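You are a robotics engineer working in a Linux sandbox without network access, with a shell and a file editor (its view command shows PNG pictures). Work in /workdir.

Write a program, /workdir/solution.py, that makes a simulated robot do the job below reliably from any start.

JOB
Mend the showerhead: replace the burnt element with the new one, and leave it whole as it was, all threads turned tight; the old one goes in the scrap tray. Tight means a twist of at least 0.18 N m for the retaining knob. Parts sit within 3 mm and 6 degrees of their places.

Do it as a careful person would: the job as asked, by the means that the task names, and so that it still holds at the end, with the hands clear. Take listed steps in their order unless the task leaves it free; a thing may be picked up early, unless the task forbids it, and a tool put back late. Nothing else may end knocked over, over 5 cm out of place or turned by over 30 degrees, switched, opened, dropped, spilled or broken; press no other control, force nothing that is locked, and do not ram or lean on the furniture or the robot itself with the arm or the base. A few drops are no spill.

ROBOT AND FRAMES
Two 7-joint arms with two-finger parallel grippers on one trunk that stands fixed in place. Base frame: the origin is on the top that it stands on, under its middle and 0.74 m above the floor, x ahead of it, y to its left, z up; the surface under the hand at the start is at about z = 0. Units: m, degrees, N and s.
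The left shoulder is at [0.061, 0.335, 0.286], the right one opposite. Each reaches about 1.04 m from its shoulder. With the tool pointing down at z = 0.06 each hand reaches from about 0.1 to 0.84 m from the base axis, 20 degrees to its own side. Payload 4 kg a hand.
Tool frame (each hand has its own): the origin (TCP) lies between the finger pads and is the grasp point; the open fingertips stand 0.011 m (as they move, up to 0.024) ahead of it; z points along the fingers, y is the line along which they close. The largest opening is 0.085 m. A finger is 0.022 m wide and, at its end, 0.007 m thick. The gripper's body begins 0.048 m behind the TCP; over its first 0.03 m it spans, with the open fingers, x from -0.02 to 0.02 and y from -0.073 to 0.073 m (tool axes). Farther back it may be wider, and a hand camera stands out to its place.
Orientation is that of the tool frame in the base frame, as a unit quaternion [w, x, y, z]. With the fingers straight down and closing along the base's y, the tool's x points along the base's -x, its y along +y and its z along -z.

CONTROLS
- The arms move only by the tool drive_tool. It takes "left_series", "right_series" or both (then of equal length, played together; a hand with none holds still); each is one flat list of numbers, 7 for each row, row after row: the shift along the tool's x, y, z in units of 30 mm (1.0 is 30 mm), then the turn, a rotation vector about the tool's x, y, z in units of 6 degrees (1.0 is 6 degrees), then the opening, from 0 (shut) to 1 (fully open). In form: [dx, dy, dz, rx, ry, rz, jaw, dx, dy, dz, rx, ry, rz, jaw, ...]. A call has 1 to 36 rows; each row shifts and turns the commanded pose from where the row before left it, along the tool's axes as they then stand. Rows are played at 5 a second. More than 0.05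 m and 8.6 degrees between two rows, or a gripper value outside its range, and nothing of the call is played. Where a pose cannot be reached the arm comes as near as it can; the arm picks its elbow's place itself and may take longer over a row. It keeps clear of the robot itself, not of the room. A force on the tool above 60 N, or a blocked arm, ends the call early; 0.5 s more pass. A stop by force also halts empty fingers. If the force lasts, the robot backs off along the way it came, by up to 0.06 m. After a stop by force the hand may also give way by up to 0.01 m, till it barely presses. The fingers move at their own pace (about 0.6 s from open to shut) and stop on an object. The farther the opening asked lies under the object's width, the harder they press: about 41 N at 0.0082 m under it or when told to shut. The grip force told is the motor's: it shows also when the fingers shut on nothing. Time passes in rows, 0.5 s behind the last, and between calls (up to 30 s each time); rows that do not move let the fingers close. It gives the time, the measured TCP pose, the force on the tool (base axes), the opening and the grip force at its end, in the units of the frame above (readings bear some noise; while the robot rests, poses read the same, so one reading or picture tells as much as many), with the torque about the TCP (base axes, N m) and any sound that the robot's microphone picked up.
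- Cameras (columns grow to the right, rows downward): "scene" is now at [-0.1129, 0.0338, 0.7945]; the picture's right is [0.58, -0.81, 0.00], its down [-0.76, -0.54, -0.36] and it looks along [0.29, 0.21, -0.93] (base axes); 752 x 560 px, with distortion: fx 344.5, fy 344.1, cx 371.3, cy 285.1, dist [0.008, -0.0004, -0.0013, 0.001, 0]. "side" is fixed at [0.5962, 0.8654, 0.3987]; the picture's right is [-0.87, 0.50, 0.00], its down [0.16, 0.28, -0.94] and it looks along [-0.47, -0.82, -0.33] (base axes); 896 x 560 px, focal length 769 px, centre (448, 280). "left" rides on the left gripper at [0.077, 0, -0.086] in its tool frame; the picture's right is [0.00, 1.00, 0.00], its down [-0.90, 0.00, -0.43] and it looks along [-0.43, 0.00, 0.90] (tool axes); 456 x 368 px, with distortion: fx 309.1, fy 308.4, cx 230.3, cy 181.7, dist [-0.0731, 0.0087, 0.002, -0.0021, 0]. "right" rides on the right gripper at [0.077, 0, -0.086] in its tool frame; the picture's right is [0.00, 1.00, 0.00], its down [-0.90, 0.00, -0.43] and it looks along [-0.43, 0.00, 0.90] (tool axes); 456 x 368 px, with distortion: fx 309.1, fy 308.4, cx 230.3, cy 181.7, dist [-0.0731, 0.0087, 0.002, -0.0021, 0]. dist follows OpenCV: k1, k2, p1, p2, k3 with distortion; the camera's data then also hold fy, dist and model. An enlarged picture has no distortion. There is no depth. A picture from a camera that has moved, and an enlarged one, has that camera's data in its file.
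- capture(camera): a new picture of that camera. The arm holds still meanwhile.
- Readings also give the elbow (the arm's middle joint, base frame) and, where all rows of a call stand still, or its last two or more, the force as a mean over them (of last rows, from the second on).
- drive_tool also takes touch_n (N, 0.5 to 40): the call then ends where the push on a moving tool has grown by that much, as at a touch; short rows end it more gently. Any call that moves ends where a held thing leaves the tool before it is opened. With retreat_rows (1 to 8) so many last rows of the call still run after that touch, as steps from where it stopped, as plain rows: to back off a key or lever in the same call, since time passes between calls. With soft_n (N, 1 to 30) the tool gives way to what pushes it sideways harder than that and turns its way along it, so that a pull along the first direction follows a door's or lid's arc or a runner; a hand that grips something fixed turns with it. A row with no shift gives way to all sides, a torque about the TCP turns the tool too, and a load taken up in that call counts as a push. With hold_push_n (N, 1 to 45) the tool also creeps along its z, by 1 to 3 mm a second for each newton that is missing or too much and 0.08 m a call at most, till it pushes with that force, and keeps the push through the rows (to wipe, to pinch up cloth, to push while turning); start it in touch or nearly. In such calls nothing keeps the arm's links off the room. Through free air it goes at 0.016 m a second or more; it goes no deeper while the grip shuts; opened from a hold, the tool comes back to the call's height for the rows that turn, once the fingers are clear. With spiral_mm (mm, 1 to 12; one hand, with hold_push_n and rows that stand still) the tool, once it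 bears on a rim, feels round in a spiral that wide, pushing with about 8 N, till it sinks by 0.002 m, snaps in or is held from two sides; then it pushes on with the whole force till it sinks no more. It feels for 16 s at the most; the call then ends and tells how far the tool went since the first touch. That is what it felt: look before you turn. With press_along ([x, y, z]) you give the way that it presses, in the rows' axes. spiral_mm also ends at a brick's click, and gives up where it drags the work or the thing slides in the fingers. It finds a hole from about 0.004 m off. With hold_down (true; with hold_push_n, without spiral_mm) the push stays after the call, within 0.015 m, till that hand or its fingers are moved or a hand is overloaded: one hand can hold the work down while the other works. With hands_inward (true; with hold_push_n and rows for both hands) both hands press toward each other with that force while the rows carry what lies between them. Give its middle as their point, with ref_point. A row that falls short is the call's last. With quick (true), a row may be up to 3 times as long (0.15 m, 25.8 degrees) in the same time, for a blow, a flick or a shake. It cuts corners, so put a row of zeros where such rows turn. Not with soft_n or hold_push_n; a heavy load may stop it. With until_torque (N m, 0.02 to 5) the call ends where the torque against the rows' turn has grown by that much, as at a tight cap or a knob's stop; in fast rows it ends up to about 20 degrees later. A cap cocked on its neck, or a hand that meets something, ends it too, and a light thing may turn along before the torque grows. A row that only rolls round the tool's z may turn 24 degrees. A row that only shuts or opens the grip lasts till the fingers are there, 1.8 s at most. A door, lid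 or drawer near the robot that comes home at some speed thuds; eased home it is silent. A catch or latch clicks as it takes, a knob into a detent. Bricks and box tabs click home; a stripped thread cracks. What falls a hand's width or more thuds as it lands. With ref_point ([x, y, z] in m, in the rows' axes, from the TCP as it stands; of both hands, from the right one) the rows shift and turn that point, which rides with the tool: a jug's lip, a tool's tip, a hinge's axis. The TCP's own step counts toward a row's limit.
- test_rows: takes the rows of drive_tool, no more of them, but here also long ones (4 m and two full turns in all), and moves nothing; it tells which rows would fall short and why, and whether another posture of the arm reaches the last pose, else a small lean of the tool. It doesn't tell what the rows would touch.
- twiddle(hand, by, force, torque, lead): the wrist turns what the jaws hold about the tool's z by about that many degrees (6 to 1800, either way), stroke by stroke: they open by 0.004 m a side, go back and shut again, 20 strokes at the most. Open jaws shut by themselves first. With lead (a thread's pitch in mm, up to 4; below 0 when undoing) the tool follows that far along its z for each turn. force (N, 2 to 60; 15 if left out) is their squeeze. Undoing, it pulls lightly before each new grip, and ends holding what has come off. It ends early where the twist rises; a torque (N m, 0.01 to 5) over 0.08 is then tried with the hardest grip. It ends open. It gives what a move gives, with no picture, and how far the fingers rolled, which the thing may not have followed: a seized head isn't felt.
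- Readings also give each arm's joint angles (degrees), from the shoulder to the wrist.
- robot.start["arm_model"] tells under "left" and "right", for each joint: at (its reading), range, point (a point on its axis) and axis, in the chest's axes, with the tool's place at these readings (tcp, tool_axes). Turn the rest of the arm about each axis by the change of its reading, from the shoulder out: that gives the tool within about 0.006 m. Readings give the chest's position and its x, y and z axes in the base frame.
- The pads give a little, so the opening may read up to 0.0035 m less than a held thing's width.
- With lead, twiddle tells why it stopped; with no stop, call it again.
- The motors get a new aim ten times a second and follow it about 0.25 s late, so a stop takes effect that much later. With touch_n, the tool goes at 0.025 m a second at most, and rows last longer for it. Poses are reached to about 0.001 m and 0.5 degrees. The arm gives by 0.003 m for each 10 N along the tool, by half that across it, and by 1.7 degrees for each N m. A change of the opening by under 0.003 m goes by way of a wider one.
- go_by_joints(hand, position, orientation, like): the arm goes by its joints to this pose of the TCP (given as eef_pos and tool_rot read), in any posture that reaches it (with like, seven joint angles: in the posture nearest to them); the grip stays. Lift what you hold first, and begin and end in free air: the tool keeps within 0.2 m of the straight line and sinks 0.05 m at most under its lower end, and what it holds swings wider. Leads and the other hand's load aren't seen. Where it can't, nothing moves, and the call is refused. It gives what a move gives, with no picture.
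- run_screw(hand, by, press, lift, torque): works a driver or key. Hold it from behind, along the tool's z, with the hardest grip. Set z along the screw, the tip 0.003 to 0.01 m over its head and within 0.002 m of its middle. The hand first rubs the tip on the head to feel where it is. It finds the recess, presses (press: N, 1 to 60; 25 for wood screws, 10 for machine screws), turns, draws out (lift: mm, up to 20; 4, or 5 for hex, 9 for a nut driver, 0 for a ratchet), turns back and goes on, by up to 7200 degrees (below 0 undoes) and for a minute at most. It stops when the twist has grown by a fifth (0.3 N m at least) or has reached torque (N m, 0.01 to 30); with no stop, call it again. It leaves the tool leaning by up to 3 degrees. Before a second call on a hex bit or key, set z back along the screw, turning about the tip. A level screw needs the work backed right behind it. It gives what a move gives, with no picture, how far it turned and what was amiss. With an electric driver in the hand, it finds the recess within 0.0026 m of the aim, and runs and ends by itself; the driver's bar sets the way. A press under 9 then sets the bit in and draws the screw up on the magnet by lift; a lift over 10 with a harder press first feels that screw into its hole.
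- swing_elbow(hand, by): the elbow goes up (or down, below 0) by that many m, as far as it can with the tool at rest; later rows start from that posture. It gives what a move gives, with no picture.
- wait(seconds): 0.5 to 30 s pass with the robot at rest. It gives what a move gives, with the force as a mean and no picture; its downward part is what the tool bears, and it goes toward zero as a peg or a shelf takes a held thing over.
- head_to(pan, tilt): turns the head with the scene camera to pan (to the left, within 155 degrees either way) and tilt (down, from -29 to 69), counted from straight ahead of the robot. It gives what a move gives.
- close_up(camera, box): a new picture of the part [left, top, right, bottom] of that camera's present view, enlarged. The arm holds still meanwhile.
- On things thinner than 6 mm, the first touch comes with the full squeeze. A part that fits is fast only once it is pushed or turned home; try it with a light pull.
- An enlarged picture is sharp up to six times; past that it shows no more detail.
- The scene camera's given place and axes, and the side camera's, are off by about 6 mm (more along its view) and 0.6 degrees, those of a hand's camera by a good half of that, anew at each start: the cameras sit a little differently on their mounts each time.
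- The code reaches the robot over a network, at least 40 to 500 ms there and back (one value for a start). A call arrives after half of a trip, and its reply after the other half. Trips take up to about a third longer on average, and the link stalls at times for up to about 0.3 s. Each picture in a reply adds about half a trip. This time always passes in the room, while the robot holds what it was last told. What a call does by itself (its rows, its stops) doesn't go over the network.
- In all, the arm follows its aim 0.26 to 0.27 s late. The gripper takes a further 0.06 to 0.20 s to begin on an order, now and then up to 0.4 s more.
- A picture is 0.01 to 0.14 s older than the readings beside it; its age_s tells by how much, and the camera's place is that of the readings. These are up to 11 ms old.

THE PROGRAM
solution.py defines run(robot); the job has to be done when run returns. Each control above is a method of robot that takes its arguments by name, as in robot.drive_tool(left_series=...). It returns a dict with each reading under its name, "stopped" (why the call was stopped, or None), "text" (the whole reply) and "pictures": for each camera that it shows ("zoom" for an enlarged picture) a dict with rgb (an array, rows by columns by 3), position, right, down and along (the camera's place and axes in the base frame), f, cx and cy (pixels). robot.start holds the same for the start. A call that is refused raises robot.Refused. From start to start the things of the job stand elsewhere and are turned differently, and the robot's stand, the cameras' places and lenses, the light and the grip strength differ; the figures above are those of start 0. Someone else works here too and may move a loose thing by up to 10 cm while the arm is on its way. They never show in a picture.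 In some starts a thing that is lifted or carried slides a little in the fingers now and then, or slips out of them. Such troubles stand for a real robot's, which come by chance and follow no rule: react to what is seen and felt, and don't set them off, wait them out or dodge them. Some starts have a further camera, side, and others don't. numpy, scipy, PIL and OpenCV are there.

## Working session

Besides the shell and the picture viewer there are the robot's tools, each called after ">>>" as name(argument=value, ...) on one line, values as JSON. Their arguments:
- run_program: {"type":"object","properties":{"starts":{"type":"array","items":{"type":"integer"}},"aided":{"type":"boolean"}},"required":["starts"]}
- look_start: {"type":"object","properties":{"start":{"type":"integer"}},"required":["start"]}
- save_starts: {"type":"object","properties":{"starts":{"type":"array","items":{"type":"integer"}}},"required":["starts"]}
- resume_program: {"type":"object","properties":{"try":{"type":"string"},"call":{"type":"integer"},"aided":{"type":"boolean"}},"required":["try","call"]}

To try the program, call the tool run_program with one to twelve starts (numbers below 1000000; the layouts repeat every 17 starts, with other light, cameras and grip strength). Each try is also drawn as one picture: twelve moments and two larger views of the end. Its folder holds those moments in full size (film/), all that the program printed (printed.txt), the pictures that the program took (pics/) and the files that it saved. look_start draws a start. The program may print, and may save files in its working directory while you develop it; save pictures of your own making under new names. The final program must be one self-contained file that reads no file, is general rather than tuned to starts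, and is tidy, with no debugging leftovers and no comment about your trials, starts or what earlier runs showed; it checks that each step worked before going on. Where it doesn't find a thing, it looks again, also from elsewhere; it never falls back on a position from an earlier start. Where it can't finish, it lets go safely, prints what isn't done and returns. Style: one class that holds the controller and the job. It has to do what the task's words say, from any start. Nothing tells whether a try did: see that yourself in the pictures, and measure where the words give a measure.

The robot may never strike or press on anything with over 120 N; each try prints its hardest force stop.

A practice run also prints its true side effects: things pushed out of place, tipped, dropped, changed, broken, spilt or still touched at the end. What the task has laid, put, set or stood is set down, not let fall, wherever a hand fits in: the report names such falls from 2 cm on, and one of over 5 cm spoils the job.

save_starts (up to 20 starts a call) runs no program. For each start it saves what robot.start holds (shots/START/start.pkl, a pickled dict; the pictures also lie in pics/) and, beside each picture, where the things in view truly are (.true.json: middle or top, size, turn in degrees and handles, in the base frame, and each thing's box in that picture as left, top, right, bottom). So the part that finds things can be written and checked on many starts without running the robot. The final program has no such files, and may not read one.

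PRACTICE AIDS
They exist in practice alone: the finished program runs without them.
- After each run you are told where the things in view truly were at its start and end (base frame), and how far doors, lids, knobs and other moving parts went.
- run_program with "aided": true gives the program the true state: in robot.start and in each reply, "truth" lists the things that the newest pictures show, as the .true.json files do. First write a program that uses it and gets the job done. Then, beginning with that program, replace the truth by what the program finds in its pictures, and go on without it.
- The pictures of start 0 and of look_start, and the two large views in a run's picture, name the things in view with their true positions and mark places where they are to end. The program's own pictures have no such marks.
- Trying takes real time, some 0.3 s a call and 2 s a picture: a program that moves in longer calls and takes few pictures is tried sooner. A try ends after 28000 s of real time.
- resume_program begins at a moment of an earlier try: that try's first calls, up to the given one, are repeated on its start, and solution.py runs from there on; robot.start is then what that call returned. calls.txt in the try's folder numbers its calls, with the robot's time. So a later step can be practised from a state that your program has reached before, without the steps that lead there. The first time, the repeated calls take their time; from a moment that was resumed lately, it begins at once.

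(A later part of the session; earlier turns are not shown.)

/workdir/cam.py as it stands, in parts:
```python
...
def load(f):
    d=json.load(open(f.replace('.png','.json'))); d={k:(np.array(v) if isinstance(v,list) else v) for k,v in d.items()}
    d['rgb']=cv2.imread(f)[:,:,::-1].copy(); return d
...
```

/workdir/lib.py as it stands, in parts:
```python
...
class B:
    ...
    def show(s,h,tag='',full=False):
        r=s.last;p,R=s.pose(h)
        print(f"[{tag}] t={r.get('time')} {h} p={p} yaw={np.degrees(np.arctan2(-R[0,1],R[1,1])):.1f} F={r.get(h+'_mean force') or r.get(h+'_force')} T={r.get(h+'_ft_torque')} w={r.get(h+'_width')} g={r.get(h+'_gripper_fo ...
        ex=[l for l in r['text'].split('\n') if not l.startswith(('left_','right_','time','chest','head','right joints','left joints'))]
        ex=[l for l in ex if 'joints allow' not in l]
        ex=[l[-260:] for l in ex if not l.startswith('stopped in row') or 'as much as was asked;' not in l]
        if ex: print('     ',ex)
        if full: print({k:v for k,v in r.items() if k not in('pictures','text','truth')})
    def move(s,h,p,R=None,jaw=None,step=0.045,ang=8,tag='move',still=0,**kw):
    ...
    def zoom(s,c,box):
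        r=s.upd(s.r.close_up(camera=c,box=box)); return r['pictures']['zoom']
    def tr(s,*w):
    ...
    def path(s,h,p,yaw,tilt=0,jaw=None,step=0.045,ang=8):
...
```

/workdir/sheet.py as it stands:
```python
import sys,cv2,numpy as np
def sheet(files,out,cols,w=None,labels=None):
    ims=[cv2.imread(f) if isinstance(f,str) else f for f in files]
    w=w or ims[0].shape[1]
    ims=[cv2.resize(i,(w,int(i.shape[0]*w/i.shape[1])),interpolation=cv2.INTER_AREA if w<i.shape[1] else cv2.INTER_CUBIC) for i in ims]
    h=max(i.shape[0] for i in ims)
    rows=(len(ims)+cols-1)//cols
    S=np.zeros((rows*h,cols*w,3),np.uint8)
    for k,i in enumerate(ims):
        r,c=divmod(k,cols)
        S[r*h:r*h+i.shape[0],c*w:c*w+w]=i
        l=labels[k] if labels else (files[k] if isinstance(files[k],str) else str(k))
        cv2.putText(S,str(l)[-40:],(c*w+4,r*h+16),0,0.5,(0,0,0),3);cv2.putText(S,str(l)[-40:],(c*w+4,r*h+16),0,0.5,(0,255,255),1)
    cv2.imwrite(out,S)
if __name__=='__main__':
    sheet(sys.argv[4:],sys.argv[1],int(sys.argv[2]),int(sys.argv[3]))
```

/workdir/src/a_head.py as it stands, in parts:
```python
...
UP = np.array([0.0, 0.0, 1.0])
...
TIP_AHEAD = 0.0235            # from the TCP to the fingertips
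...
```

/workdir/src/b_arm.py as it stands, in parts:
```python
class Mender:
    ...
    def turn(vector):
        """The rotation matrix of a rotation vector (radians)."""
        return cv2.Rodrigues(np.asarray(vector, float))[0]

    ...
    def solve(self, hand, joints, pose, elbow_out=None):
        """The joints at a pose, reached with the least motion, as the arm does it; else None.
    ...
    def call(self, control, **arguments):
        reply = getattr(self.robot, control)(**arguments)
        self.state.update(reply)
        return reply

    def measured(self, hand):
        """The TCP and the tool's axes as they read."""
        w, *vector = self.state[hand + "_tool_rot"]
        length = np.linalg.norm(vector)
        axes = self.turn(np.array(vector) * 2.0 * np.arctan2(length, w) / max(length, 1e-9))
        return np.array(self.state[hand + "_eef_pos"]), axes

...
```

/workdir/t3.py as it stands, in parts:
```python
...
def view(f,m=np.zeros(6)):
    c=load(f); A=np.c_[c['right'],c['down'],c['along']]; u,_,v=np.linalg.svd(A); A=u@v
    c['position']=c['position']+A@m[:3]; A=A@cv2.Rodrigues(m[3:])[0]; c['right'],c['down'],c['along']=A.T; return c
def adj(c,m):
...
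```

```bash
cd /workdir; cat >> src/a_head.py <<'E'
# What the things look like. sections: (z, radius, z, radius) of the solid pieces, from the foot up;
# rings: (z, radius) of the edges; face: (z, inner and outer radius) of a top face of the given colour.
SHAPES = {
    "knob": SimpleNamespace(
        sections=[(0.0, 0.0155, 0.0145, 0.0155)], rings=[(0.0, 0.0155), (0.0145, 0.0155), (0.018, 0.0115)],
        face=(0.018, 0.002, 0.011), colour="blue"),
    "rose": SimpleNamespace(
        sections=[(0.0, 0.055, 0.033, 0.0537), (0.038, 0.016, 0.050, 0.016)],
        rings=[(0.0, 0.055), (0.033, 0.0537), (0.050, 0.016), (0.050, 0.0048)],
        face=(0.038, 0.027, 0.043), colour="pale", dots=(0.038, np.array([0.023, 0.031, 0.039, 0.046]))),
    "strainer": SimpleNamespace(
        sections=[(0.0, 0.043, 0.004, 0.043), (0.004, 0.011, 0.016, 0.011)],
        rings=[(0.004, 0.043), (0.016, 0.011), (0.016, 0.0052)], face=(0.004, 0.016, 0.040), colour="grey"),
    "chamber": SimpleNamespace(
        sections=[(0.0, 0.024, 0.052, 0.024)], rings=[(0.0, 0.024), (0.052, 0.024), (0.052, 0.0058)],
        face=(0.052, 0.010, 0.020), colour="blue"),
    "burnt element": SimpleNamespace(
        sections=[(0.0, 0.016, 0.044, 0.016)], rings=[(0.0, 0.016), (0.044, 0.016), (0.044, 0.005)],
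        face=(0.044, 0.008, 0.013), colour="dark"),
    "new element": SimpleNamespace(
        sections=[(0.0, 0.016, 0.044, 0.016)], rings=[(0.0, 0.016), (0.044, 0.016), (0.044, 0.005)],
        face=(0.044, 0.008, 0.013), colour="pale"),
    "body": SimpleNamespace(
        sections=[(0.0, 0.055, 0.030, 0.055), (0.030, 0.004, 0.1265, 0.004)],
        rings=[(0.066, 0.055), (0.066, 0.050), (0.128, 0.003)], face=(0.066, 0.0515, 0.0535), colour="pale"),
    "pipe": SimpleNamespace(
        sections=[(0.060, 0.012, 0.105, 0.012), (0.105, 0.015, 0.120, 0.015)],
        rings=[(0.105, 0.015), (0.120, 0.015)]),
}

E
cat > src/d_see.py <<'E'
    # ------------------------------------------------------------------ pictures

    def make_view(self, hand, picture):
        """A picture without distortion, with the place that its camera has after calibration."""
        focal = np.array([picture["f"], picture.get("fy", picture["f"])], float)
        centre = np.array([picture["cx"], picture["cy"]], float)
        rgb = np.ascontiguousarray(picture["rgb"]).astype(np.float32)
        if picture.get("dist") is not None:
            matrix = np.array([[focal[0], 0, centre[0]], [0, focal[1], centre[1]], [0, 0, 1]])
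            maps = cv2.initUndistortRectifyMap(matrix, np.array(picture["dist"], float), None, matrix,
                                               rgb.shape[1::-1], cv2.CV_32FC1)
            rgb = cv2.remap(rgb, *maps, cv2.INTER_LINEAR, borderMode=cv2.BORDER_REPLICATE)
        log = np.log(cv2.GaussianBlur(rgb, (0, 0), 0.7) + 12.0)
        across, along = cv2.Sobel(log, -1, 1, 0) / 8.0, cv2.Sobel(log, -1, 0, 1) / 8.0
        tensor = np.dstack([(across ** 2 - along ** 2).sum(2), (2 * across * along).sum(2),
                            (across ** 2 + along ** 2).sum(2)])
        tensor = cv2.GaussianBlur(tensor, (0, 0), 1.0)
        view = SimpleNamespace(
            hand=hand, rgb=rgb, log=log, focal=focal, centre=centre, edges=tensor[..., :2] / (tensor[..., 2:] + 6e-4),
            given=(np.array(picture["position"], float), np.c_[picture["right"], picture["down"], picture["along"]]),
            tool=self.measured(hand), width=self.state[hand + "_width"])
        self.remount(view, self.mount.get(hand, np.zeros(6)))
        return view

    def remount(self, view, mount):
        origin, axes = view.given
        view.origin, view.axes = origin + axes @ mount[:3], axes @ self.turn(mount[3:])

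    def capture(self, hand):
        return self.make_view(hand, self.call("capture", camera=hand)["pictures"][hand])

    def close_up(self, hand, point, radius):
        """An enlarged picture of what lies within radius of a point, as far as the camera sees it."""
        picture = self.lenses[hand]
        tcp, tool = self.measured(hand)
        local = picture.axes.T @ (tool.T @ (point - tcp) - picture.origin)
        size = np.array(picture.size, float)
        half = size * np.clip(picture.focal * radius / local[2] / size[1], 0.12, 0.5)
        middle = np.clip(picture.centre + picture.focal * local[:2] / local[2], half, size - half)
        box = [int(round(value)) for value in (*(middle - half), *(middle + half))]
        return self.make_view(hand, self.call("close_up", camera=hand, box=box)["pictures"]["zoom"])

    @staticmethod
    def project(view, points):
        local = (points - view.origin) @ view.axes
        return view.centre + view.focal * local[..., :2] / np.maximum(local[..., 2:], 1e-3)

    @staticmethod
    def on_plane(view, pixels, point, normal=UP):
        rays = np.c_[(pixels - view.centre) / view.focal, np.ones(len(pixels))] @ view.axes.T
        return view.origin + rays * (((point - view.origin) @ normal) / (rays @ normal))[:, None]

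    @staticmethod
    def sample(image, pixels):
        """The image at the pixels (any leading axes), zero outside it."""
        flat = pixels.reshape(-1, 2).astype(np.float32)
        grid = np.resize(flat, (-(-len(flat) // 1024), 1024, 2))
        values = cv2.remap(image, grid, None, cv2.INTER_LINEAR, borderValue=0)
        return values.reshape(-1, *image.shape[2:])[:len(flat)].reshape(*pixels.shape[:-1], *image.shape[2:])

    @staticmethod
    def in_picture(view, pixels):
        return np.all((pixels > 2.0) & (pixels < np.array(view.rgb.shape[1::-1]) - 3.0), axis=-1)

    # -------------------------------------------------------- outlines of things

    @staticmethod
    def across(axis):
        first = np.cross(axis, [0.0, 1.0, 0.0] if abs(axis[1]) < 0.9 else [1.0, 0.0, 0.0])
        first /= np.linalg.norm(first)
        return first, np.cross(axis, first)

    @staticmethod
    def solids(name, foot, axis=UP):
        """The cylinders (foot, axis, length, radius) of a thing, which hide what lies behind them."""
        return [(foot + low * axis, axis, high - low, min(r_low, r_high))
                for low, r_low, high, r_high in SHAPES[name].sections]

    @staticmethod
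    def fingers(view):
        tcp, tool = view.tool
        return [(tcp + tool @ [x, side * (view.width / 2 + y), z], tool[:, 2], TIP_AHEAD - z - short, radius)
                for side in (1, -1)
                for x, y, z, short, radius in ((0.0065, 0.004, -0.02, 0.0, 0.006), (-0.0065, 0.004, -0.02, 0.0, 0.006),
                                               (0.0, 0.005, -0.02, 0.0, 0.006), (0.0, 0.016, -0.07, 0.02, 0.016))]

    def visible(self, view, points, solids):
        shown = self.in_picture(view, self.project(view, points))
        rays = view.origin - points
        for foot, axis, length, radius in solids:
            height, rise = (points - foot) @ axis, rays @ axis + 1e-9
            offset, drift = points - foot - np.outer(height, axis), rays - np.outer(rise, axis)
            a, b = (drift ** 2).sum(1) + 1e-12, (offset * drift).sum(1)
            root = np.sqrt(np.maximum(b ** 2 - a * ((offset ** 2).sum(1) - (radius - 0.0004) ** 2), 0.0))
            ends = np.sort([(0.0004 - height) / rise, (length - 0.0004 - height) / rise], axis=0)
            enter = np.maximum(np.maximum((-b - root) / a, ends[0]), 0.0)
            shown &= enter >= np.minimum((-b + root) / a, ends[1])
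        return shown

    def outline(self, view, name, foot, axis, hiders=(), sides=True):
        """Points on the edges of a thing that the camera sees, and the ways that the edges run there."""
        first, second = self.across(axis)
        points, ways = [], []
        for height, radius in SHAPES[name].rings:
            angles = np.linspace(0.0, 2.0 * np.pi, int(14 + 900 * radius), endpoint=False)[:, None]
            points.append(foot + height * axis + radius * (np.cos(angles) * first + np.sin(angles) * second))
            ways.append(np.cos(angles) * second - np.sin(angles) * first)
        eye = view.origin - foot
        distance = np.hypot(eye @ first, eye @ second)
        for low, r_low, high, r_high in SHAPES[name].sections if sides else []:
            if high - low > 0.014 and distance > 1.3 * r_low:
                shares = np.linspace(0.15, 0.85, int((high - low) / 0.005))[:, None]
                for side in (1, -1):
                    angle = np.arctan2(eye @ second, eye @ first) + side * np.arccos(r_low / distance)
                    out = np.cos(angle) * first + np.sin(angle) * second
                    way = (high - low) * axis + (r_high - r_low) * out
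                    points.append(foot + low * axis + r_low * out + shares * way)
                    ways.append(np.tile(way / np.linalg.norm(way), (len(shares), 1)))
        points, ways = np.vstack(points), np.vstack(ways)
        shown = self.visible(view, points, [*self.solids(name, foot, axis), *self.fingers(view), *hiders])
        return points[shown], ways[shown]

    def edge_normals(self, view, points, ways):
        pixels = self.project(view, points)
        tangent = self.project(view, points + 1e-4 * ways) - pixels
        tangent /= np.linalg.norm(tangent, axis=-1, keepdims=True) + 1e-12
        return pixels, tangent[..., ::-1] * [1.0, -1.0]

    def edge_support(self, view, points, ways):
        """For each point, how well an edge of the picture runs along its way: 1 at best, 0 by chance."""
        pixels, normals = self.edge_normals(view, points, ways)
        doubled = np.stack([normals[..., 0] ** 2 - normals[..., 1] ** 2, 2.0 * normals.prod(-1)], axis=-1)
        return (self.sample(view.edges, pixels) * doubled).sum(-1)

    def edge_matches(self, view, points, ways, reach):
        """For outline points, the pixels of the nearest clear edge within reach (m), across the outline."""
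        pixels, normals = self.edge_normals(view, points, ways)
        reach = max(reach * view.focal[0] / np.linalg.norm(points.mean(0) - view.origin), 1.6)
        steps = np.arange(-np.ceil(reach) - 1.0, np.ceil(reach) + 1.1, 0.5)
        profile = self.sample(view.rgb, pixels[:, None] + steps[:, None] * normals[:, None])
        slope = ndimage.gaussian_filter1d(profile, 1.5, axis=1, order=1, mode="nearest")
        slope = np.linalg.norm(slope, axis=2) / (profile.mean((1, 2))[:, None] + 12.0)
        peak = (slope[:, 1:-1] >= slope[:, :-2]) & (slope[:, 1:-1] > slope[:, 2:])
        liking = peak * np.sqrt(slope[:, 1:-1]) * np.exp(-0.5 * (steps[1:-1] / reach) ** 2)
        best, rows = liking.argmax(1) + 1, np.arange(len(points))
        before, here, after = (slope[rows, best + k] for k in (-1, 0, 1))
        offset = steps[best] + 0.25 * (after - before) / np.maximum(2.0 * here - before - after, 1e-6)
        found = (liking.max(1) > 0.0) & (here > 0.008)
        weights = np.minimum(here / 0.04, 1.0)
        return points[found], normals[found], (pixels + offset[:, None] * normals)[found], weights[found]

    def dot_matches(self, view, name, foot, axis, hiders, reach):
        """The same for the spray holes of the rose, each against the ring that it belongs to."""
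        height, radii = SHAPES[name].dots
        middle = foot + height * axis
        size = 0.0012 * view.focal[0] / np.linalg.norm(middle - view.origin)
        grey = view.rgb.mean(2)
        near, far = (cv2.GaussianBlur(grey, (0, 0), k * size) for k in (0.7, 2.0))
        dark = (far - near) / (far + 12.0)
        peaks = (dark == ndimage.maximum_filter(dark, int(4 * size) | 1)) & (dark > 0.05)
        v, u = np.array(np.nonzero(peaks[1:-1, 1:-1])) + 1
        pixels = np.c_[u, v].astype(float)
        for k, (before, after) in enumerate(((dark[v, u - 1], dark[v, u + 1]), (dark[v - 1, u], dark[v + 1, u]))):
            pixels[:, k] += 0.5 * (after - before) / np.maximum(2.0 * dark[v, u] - before - after, 1e-6)
        out = self.on_plane(view, pixels, middle, axis) - middle
        distance = np.linalg.norm(out, axis=1, keepdims=True)
        ring = radii[np.abs(distance - radii).argmin(1)][:, None]
        points = middle + out * ring / distance
        keep = (np.abs(distance - ring)[:, 0] < reach + 0.0004) & self.visible(
            view, points, [*self.solids(name, foot, axis), *self.fingers(view), *hiders])
        normals = self.edge_normals(view, points, np.cross(axis, out / distance))[1]
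        return points[keep], normals[keep], pixels[keep], np.full(keep.sum(), 3.0)

    def matches(self, view, name, foot, axis, hiders, reach):
        points, ways = self.outline(view, name, foot, axis, hiders)
        if len(points) < 12:
            return None
        found = [self.edge_matches(view, points, ways, reach)]
        if hasattr(SHAPES[name], "dots"):
            found.append(self.dot_matches(view, name, foot, axis, hiders, reach))
        return [np.concatenate(column) for column in zip(*found)]

    def fit(self, view, name, foot, axis, freedom, hiders=()):
        """Move a thing's outline onto the picture's edges.

        The rows of freedom are the shifts and turns about the foot (six numbers) that are to be expected.
        Gives the foot, the axis, the share of the outline that was met and the number of its points in view.
        """
        freedom = np.array(freedom, float)
        total = np.zeros(len(freedom))
        for reach in (0.002, 0.0015, 0.001, 0.0006, 0.0005):
            found = self.matches(view, name, foot, axis, hiders, reach)
            if found is None or len(found[0]) < 10:
                return SimpleNamespace(foot=foot, axis=axis, score=0.0, points=0)
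            points, normals, targets, weights = found
            pixels = self.project(view, points)
            error = ((targets - pixels) * normals).sum(1)
            jacobian = np.array([((self.project(view, points + 0.01 * (row[:3] + np.cross(row[3:], points - foot)))
                                   - pixels) * normals).sum(1) / 0.01 for row in freedom]).T
            spread = max(0.35 * reach * view.focal[0] / np.linalg.norm(foot - view.origin), 0.5)
            step = np.zeros(len(freedom))
            for _ in range(5):
                trust = weights / (1.0 + ((error - jacobian @ step) / spread) ** 2) ** 2
                step = np.linalg.solve(jacobian.T @ (jacobian * trust[:, None]) + np.eye(len(step)),
                                       jacobian.T @ (trust * error) - total)
            total += step
            foot, axis = foot + step @ freedom[:, :3], self.turn(step @ freedom[:, 3:]) @ axis
        points, ways = self.outline(view, name, foot, axis, hiders)
        score = self.edge_support(view, points, ways).mean() if len(points) else 0.0
        return SimpleNamespace(foot=foot, axis=axis, score=score, points=len(points))

    def search(self, view, name, foot, axis, shifts, hiders=()):
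        """The shift of a thing at which its outline agrees best with the picture, and that agreement."""
        points, ways = self.outline(view, name, foot, axis, hiders)
        if len(points) < 12:
            return shifts[0], 0.0
        scores = self.edge_support(view, points + shifts[:, None], ways).mean(1)
        return shifts[scores.argmax()], scores.max()

    @staticmethod
    def grid(reach, step, first=(1.0, 0.0, 0.0), second=(0.0, 1.0, 0.0)):
        marks = np.arange(-reach, reach + step / 2, step)
        return np.array([a * np.array(first) + b * np.array(second) for a in marks for b in marks])

    def fit_standing(self, view, name, foot, reach, hiders=(), slack=0.0003):
        """Find an upright thing within reach of a place; slack is the doubt about its height."""
        step = max(1.6 * np.linalg.norm(foot - view.origin) / view.focal[0], reach / 30.0)
        shift, _ = self.search(view, name, foot, UP, self.grid(reach, step), hiders)
        freedom = [[0.01, 0, 0, 0, 0, 0], [0, 0.01, 0, 0, 0, 0], [0, 0, slack, 0, 0, 0]]
        return self.fit(view, name, foot + shift, UP, freedom, hiders)

E
cat > dev_vis.py <<'E'
import pickle,json,numpy as np,cv2,glob,os
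from types import SimpleNamespace as NS
from scipy.spatial.transform import Rotation as Rot
np.set_printoptions(precision=4,suppress=True,linewidth=170,legacy='1.25')
def source(): return ''.join(open(f).read() for f in sorted(glob.glob('/workdir/src/*.py')))
G={}; exec(compile(source(),'src','exec'),G)
ST=pickle.load(open('/workdir/shots/3/start.pkl','rb'))
def mender(st=ST): return G['Mender'](NS(start=st))
def tool_from(p):
    A=np.c_[p['right'],p['down'],p['along']]; c,s=np.cos(np.radians(25.6)),np.sin(np.radians(25.6))
    L=np.array([[0,1,0],[-c,0,-s],[-s,0,c]]).T
    R=A@L.T; return np.array(p['position'])-R@[.077,0,-.086],R
def getview(m,f,width=.06,hand=None):
    p=json.load(open(f.replace('.png','.json'))); p['rgb']=cv2.imread(f)[:,:,::-1]
    hand=hand or('left' if 'left' in os.path.basename(f) else 'right')
    t,R=tool_from(p); q=Rot.from_matrix(R).as_quat()
    m.state[hand+'_eef_pos']=t; m.state[hand+'_tool_rot']=[q[3],*q[:3]]; m.state[hand+'_width']=width
    return m.make_view(hand,p)
def draw(m,v,items,scale=1):
    im=np.ascontiguousarray(v.rgb[:,:,::-1]).astype(np.uint8); im=cv2.resize(im,None,fx=scale,fy=scale,interpolation=cv2.INTER_CUBIC)
    for name,foot,axis,hid in items:
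        pts,w=m.outline(v,name,foot,axis,hid)
        if len(pts)==0: continue
        s=m.edge_support(v,pts,w)
        for p,k in zip(m.project(v,pts),s): cv2.circle(im,tuple(int(x) for x in ((p+.5)*scale-.5)*8),9,(0,255,0) if k>.4 else (0,0,255),-1,cv2.LINE_AA,3)
    return im
E
cat > t6.py <<'E'
from dev_vis import *
from sheet import sheet
import time
m=mender(); m.mount['right']=np.load('mount3.npy'); UP=G['UP']
P9='runs/009_start3/pics/';P11='runs/011_start3/pics/'
C=(.175,.098)
L=[(P9+'102_zoom','rose',C,.066,.068),(P9+'101_right','rose',C,.066,.068),('runs/003_start3/pics/004_right','knob',C,.116,.085),(P9+'122_zoom','strainer',C,.082,.068),(P9+'141_zoom','chamber',C,.03,.068),(P9+'141_zoom','body',C,0,.068),(P9+'161_zoom','burnt element',C,.03,.068),
(P11+'229_zoom','body',C,0,.047),(P11+'228_right','body',C,0,.047),(P11+'233_zoom','new element',(.217,.225),0,.047),(P11+'232_right','new element',(.217,.225),0,.047),(P11+'266_zoom','new element',C,.03,.047),(P11+'270_zoom','chamber',(.39,-.124),0,.062),(P11+'287_zoom','strainer',(.385,-.029),0,.043),(P11+'304_zoom','rose',(.109,-.039),0,.047),('runs/012_start3/pics/323_zoom','knob',(.322,.008),0,.043)]
ims=[]
for f,n,xy,z,w in L:
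    v=getview(m,f+'.png',w); t=time.time(); foot=np.r_[xy,z]
    a=m.fit_standing(v,n,foot+[.004,-.003,0],.01); t=time.time()-t; b=m.fit_standing(v,n,foot+[.004,-.003,0],.01,slack=.005)
    print(f[-10:],n,((a.foot-foot)*1000).round(1),round(a.score,2),a.points,((b.foot-foot)*1000).round(1),round(b.score,2),round(t,2))
    ims.append(draw(m,v,[(n,a.foot,a.axis,())]))
sheet(ims,'v/a.png',4,456)
E
python t6.py
```

```text
s/102_zoom rose [0.3 0.1 0.7] 0.83 120 [0.3 0.1 0.8] 0.82 0.2
/101_right rose [ 0.2 -0.   0.3] 0.78 141 [ 0.2 -0.   0.5] 0.78 0.17
/004_right knob [-0.9 -1.2  0. ] 0.78 69 [-3.7 -0.5  4.6] 0.78 0.06
s/122_zoom strainer [0.4 0.  0.1] 0.71 93 [0.3 0.1 0.5] 0.71 0.1
s/141_zoom chamber [ 0.5 -0.6  0.1] 0.8 90 [ 0.4 -0.6  0.3] 0.8 0.06
s/141_zoom body [ 0.5 -0.7  0.1] 0.89 163 [ 0.5 -0.7  0.2] 0.89 0.07
s/161_zoom burnt element [ 0.7 -0.6 -0. ] 0.76 76 [ 0.8 -0.6 -0.2] 0.76 0.05
s/229_zoom body [ 0.8 -0.8  0.2] 0.92 152 [ 0.7 -0.8  0.4] 0.92 0.07
/228_right body [ 0.5 -0.7  0. ] 0.93 188 [ 0.5 -0.7  0.1] 0.93 0.05
s/233_zoom new element [ 0.1 -0.4  0. ] 0.95 76 [ 0.  -0.4  0.2] 0.95 0.07
/232_right new element [-0.4 -0.6 -0. ] 0.94 76 [-0.3 -0.7 -0.2] 0.94 0.05
s/266_zoom new element [-0.5 -0.9  0. ] 0.7 76 [-0.5 -0.9  0.2] 0.7 0.06
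s/270_zoom chamber [-0.  -0.9  0.2] 0.91 90 [-0.1 -0.8  0.5] 0.91 0.07
s/287_zoom strainer [ 0.9 -0.9  0.4] 0.96 89 [ 0.7 -0.9  0.6] 0.96 0.08
s/304_zoom rose [-0.4 -0.6  0.4] 0.93 113 [-0.4 -0.6  0.4] 0.93 0.18
s/323_zoom knob [0.5 0.1 0. ] 0.72 69 [-0.3  2.   5. ] 0.79 0.09
```

View /workdir/v/a.png

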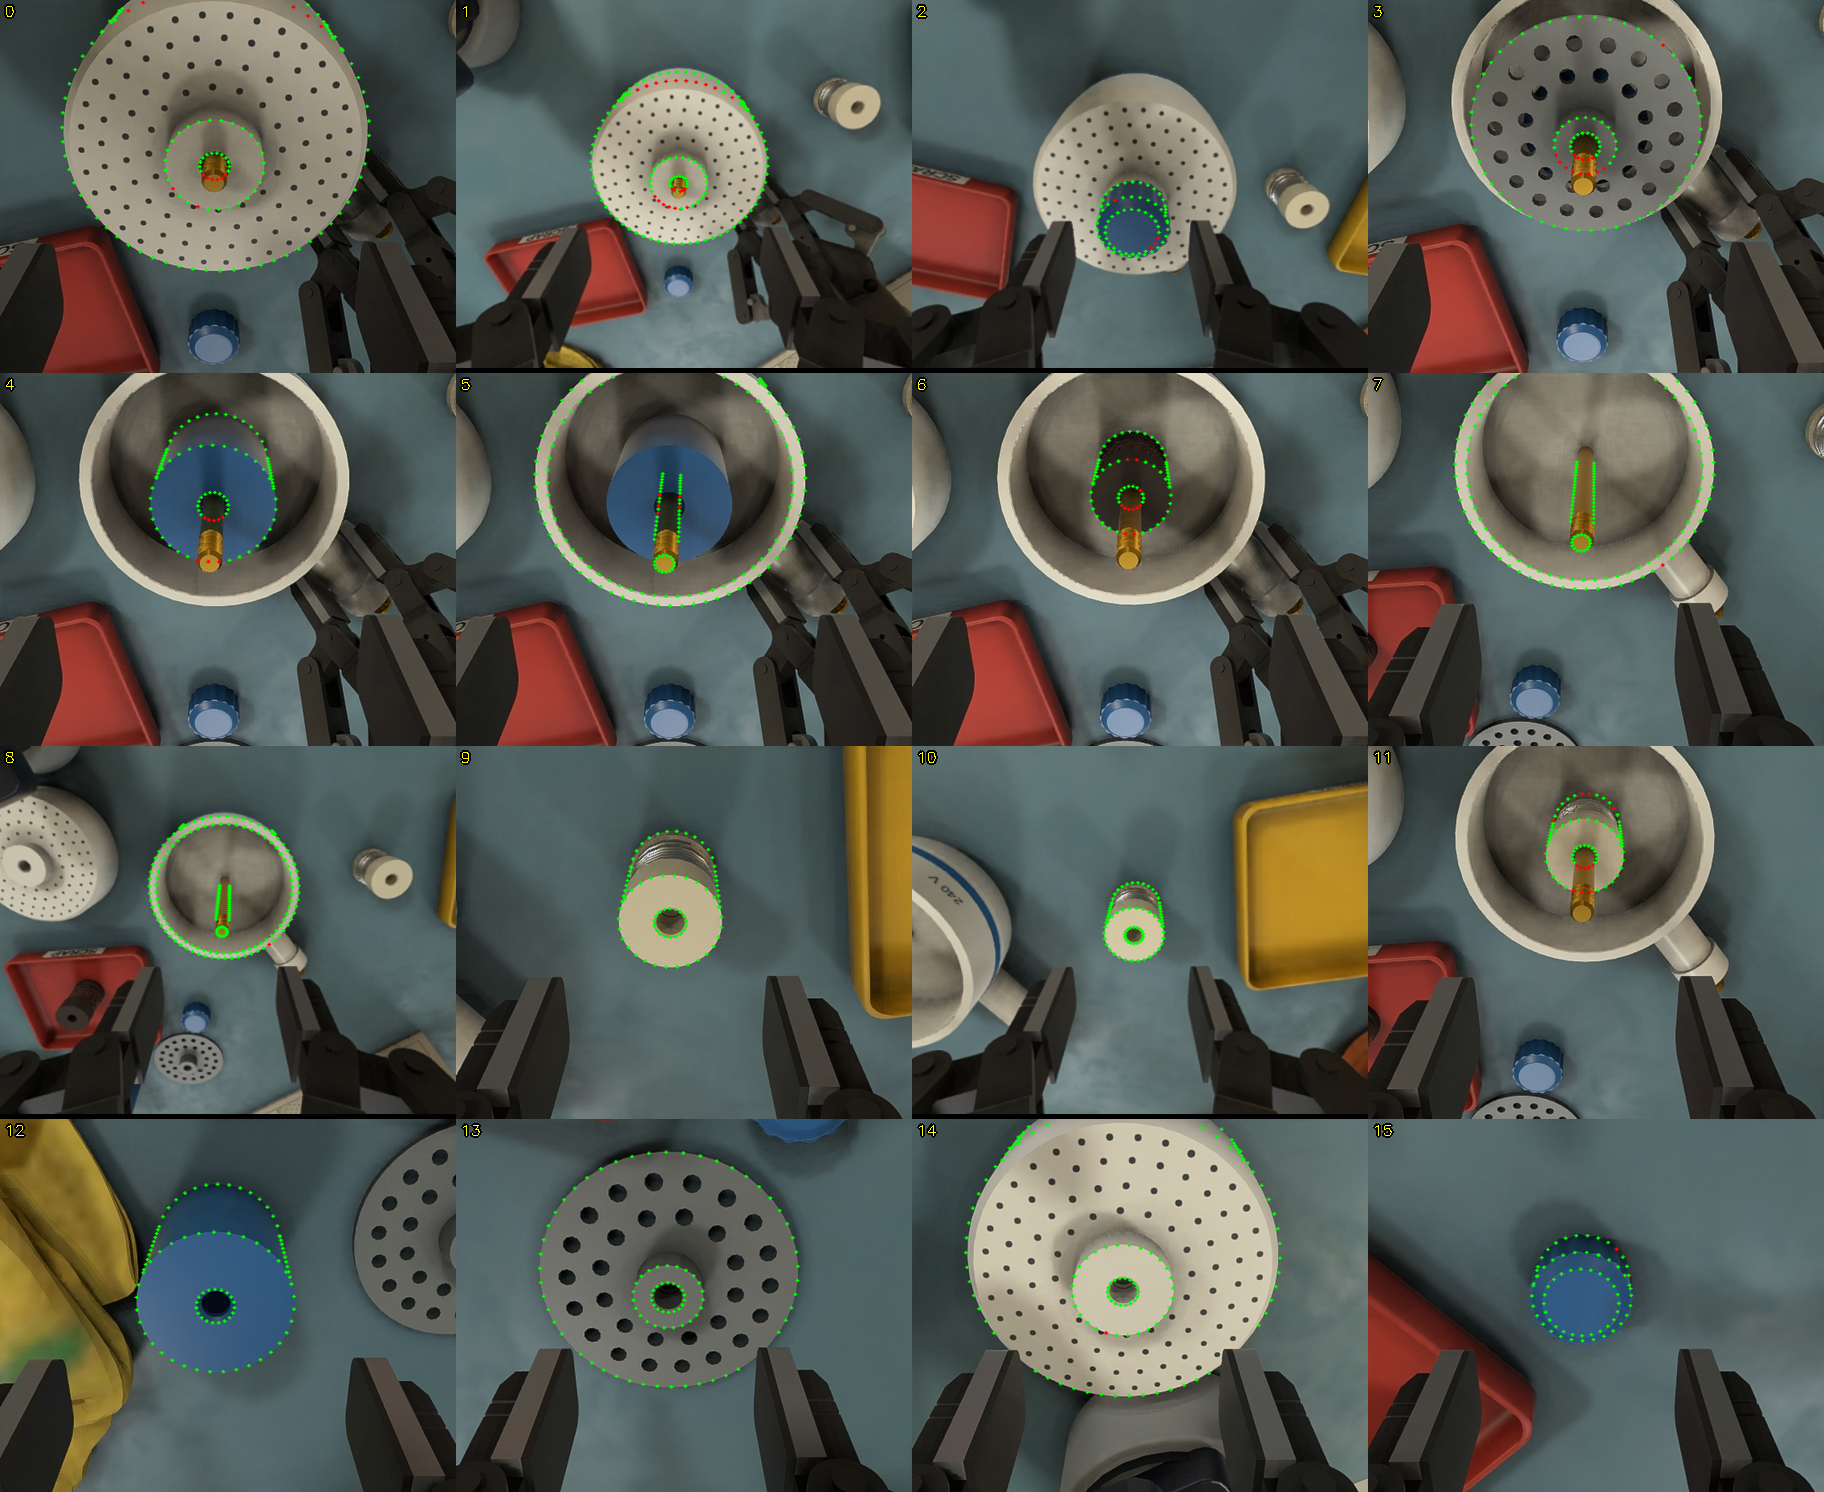

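```bash
cd /workdir; cat > t7.py <<'E'
from dev_vis import *
from sheet import sheet
m=mender(); m.mount['right']=np.load('mount3.npy'); UP=G['UP']
v=getview(m,'runs/012_start3/pics/323_zoom.png',.043); v2=getview(m,'runs/003_start3/pics/004_right.png',.085);v3=getview(m,'runs/003_start3/pics/006_right.png',.085)
K=G['SHAPES']['knob']
for r in(.0155,.016,.0163):
  for zs in(.013,.014,.015):
    for rt in(.012,.0125):
      K.sections=[(0,r,zs,r)]; K.rings=[(0,r),(zs,r),(.018,rt)]
      o=[m.fit_standing(w,'knob',np.array(f),.004,slack=.005) for w,f in((v,[.322,.008,0]),(v2,[.175,.098,.116]),(v3,[.175,.098,.116]))]
      print(r,zs,rt,[((a.foot*1000).round(1),round(a.score,2)) for a in o])
E
python t7.py
```

```text
0.0155 0.013 0.012 [(array([322.4,   8.5,   1.3]), 0.75), (array([171.2,  97.5, 121.4]), 0.73), (array([170.7,  97.5, 121.6]), 0.69)]
0.0155 0.013 0.0125 [(array([321.7,   9.3,   5.6]), 0.72), (array([171.2,  97.5, 121.4]), 0.7), (array([170.7,  97.5, 121.9]), 0.68)]
0.0155 0.014 0.012 [(array([322.2,   8.8,   1.9]), 0.77), (array([171.1,  97.6, 121.6]), 0.75), (array([171.5,  97.5, 120.1]), 0.75)]
0.0155 0.014 0.0125 [(array([321.6,   9.5,   5.8]), 0.71), (array([171. ,  97.5, 121.6]), 0.72), (array([173.4,  97.7, 118.5]), 0.74)]
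0.0155 0.015 0.012 [(array([322.3,   8.6,   1.4]), 0.78), (array([171.8,  97.4, 119.9]), 0.77), (array([171.8,  97.3, 119.6]), 0.78)]
0.0155 0.015 0.0125 [(array([322.2,   8.8,   0.9]), 0.68), (array([171.7,  97.4, 120.2]), 0.74), (array([171.6,  97.4, 119.3]), 0.73)]
0.016 0.013 0.012 [(array([322.9,   7.4,  -0.4]), 0.78), (array([172.8,  97.5, 118.9]), 0.73), (array([172.9,  97.4, 118.5]), 0.74)]
0.016 0.013 0.0125 [(array([322.2,   8.5,   3.9]), 0.73), (array([173. ,  97.4, 119. ]), 0.72), (array([173. ,  97.4, 119.1]), 0.7)]
0.016 0.014 0.012 [(array([323. ,   7.3,  -0.9]), 0.79), (array([172.9,  97.5, 118.7]), 0.76), (array([173.3,  97.3, 117.9]), 0.77)]
0.016 0.014 0.0125 [(array([323.1,   7.2,  -2. ]), 0.75), (array([172.8,  97.4, 119. ]), 0.74), (array([173.2,  97.3, 118. ]), 0.75)]
0.016 0.015 0.012 [(array([322.8,   7.5,  -0.2]), 0.78), (array([173.8,  97.4, 116.7]), 0.8), (array([173.4,  97.3, 117.8]), 0.78)]
0.016 0.015 0.0125 [(array([323.2,   6.8,  -2.6]), 0.76), (array([173.6,  97.4, 117.1]), 0.78), (array([173.4,  97.3, 117.4]), 0.78)]
0.0163 0.013 0.012 [(array([323. ,   7.1,  -0.9]), 0.78), (array([174.1,  97.4, 116.9]), 0.73), (array([173.7,  97.4, 117.6]), 0.74)]
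0.0163 0.013 0.0125 [(array([322.5,   7.3,   0.7]), 0.74), (array([173.8,  97.5, 118.1]), 0.72), (array([174.1,  97.3, 117.4]), 0.73)]
0.0163 0.014 0.012 [(array([323. ,   7.1,  -1.1]), 0.78), (array([174.7,  97.3, 115.6]), 0.76), (array([174.7,  97.2, 115.9]), 0.77)]
0.0163 0.014 0.0125 [(array([322.9,   6.5,  -1.2]), 0.73), (array([174.1,  97.4, 116.7]), 0.75), (array([174.4,  97.2, 116.5]), 0.76)]
0.0163 0.015 0.012 [(array([322.9,   7.3,  -0.7]), 0.78), (array([174.8,  97.3, 115.3]), 0.79), (array([174.8,  97.2, 115.7]), 0.81)]
0.0163 0.015 0.0125 [(array([323.6,   5.9,  -4.3]), 0.77), (array([174.8,  97.3, 115.2]), 0.78), (array([174.5,  97.2, 116.4]), 0.77)]
```

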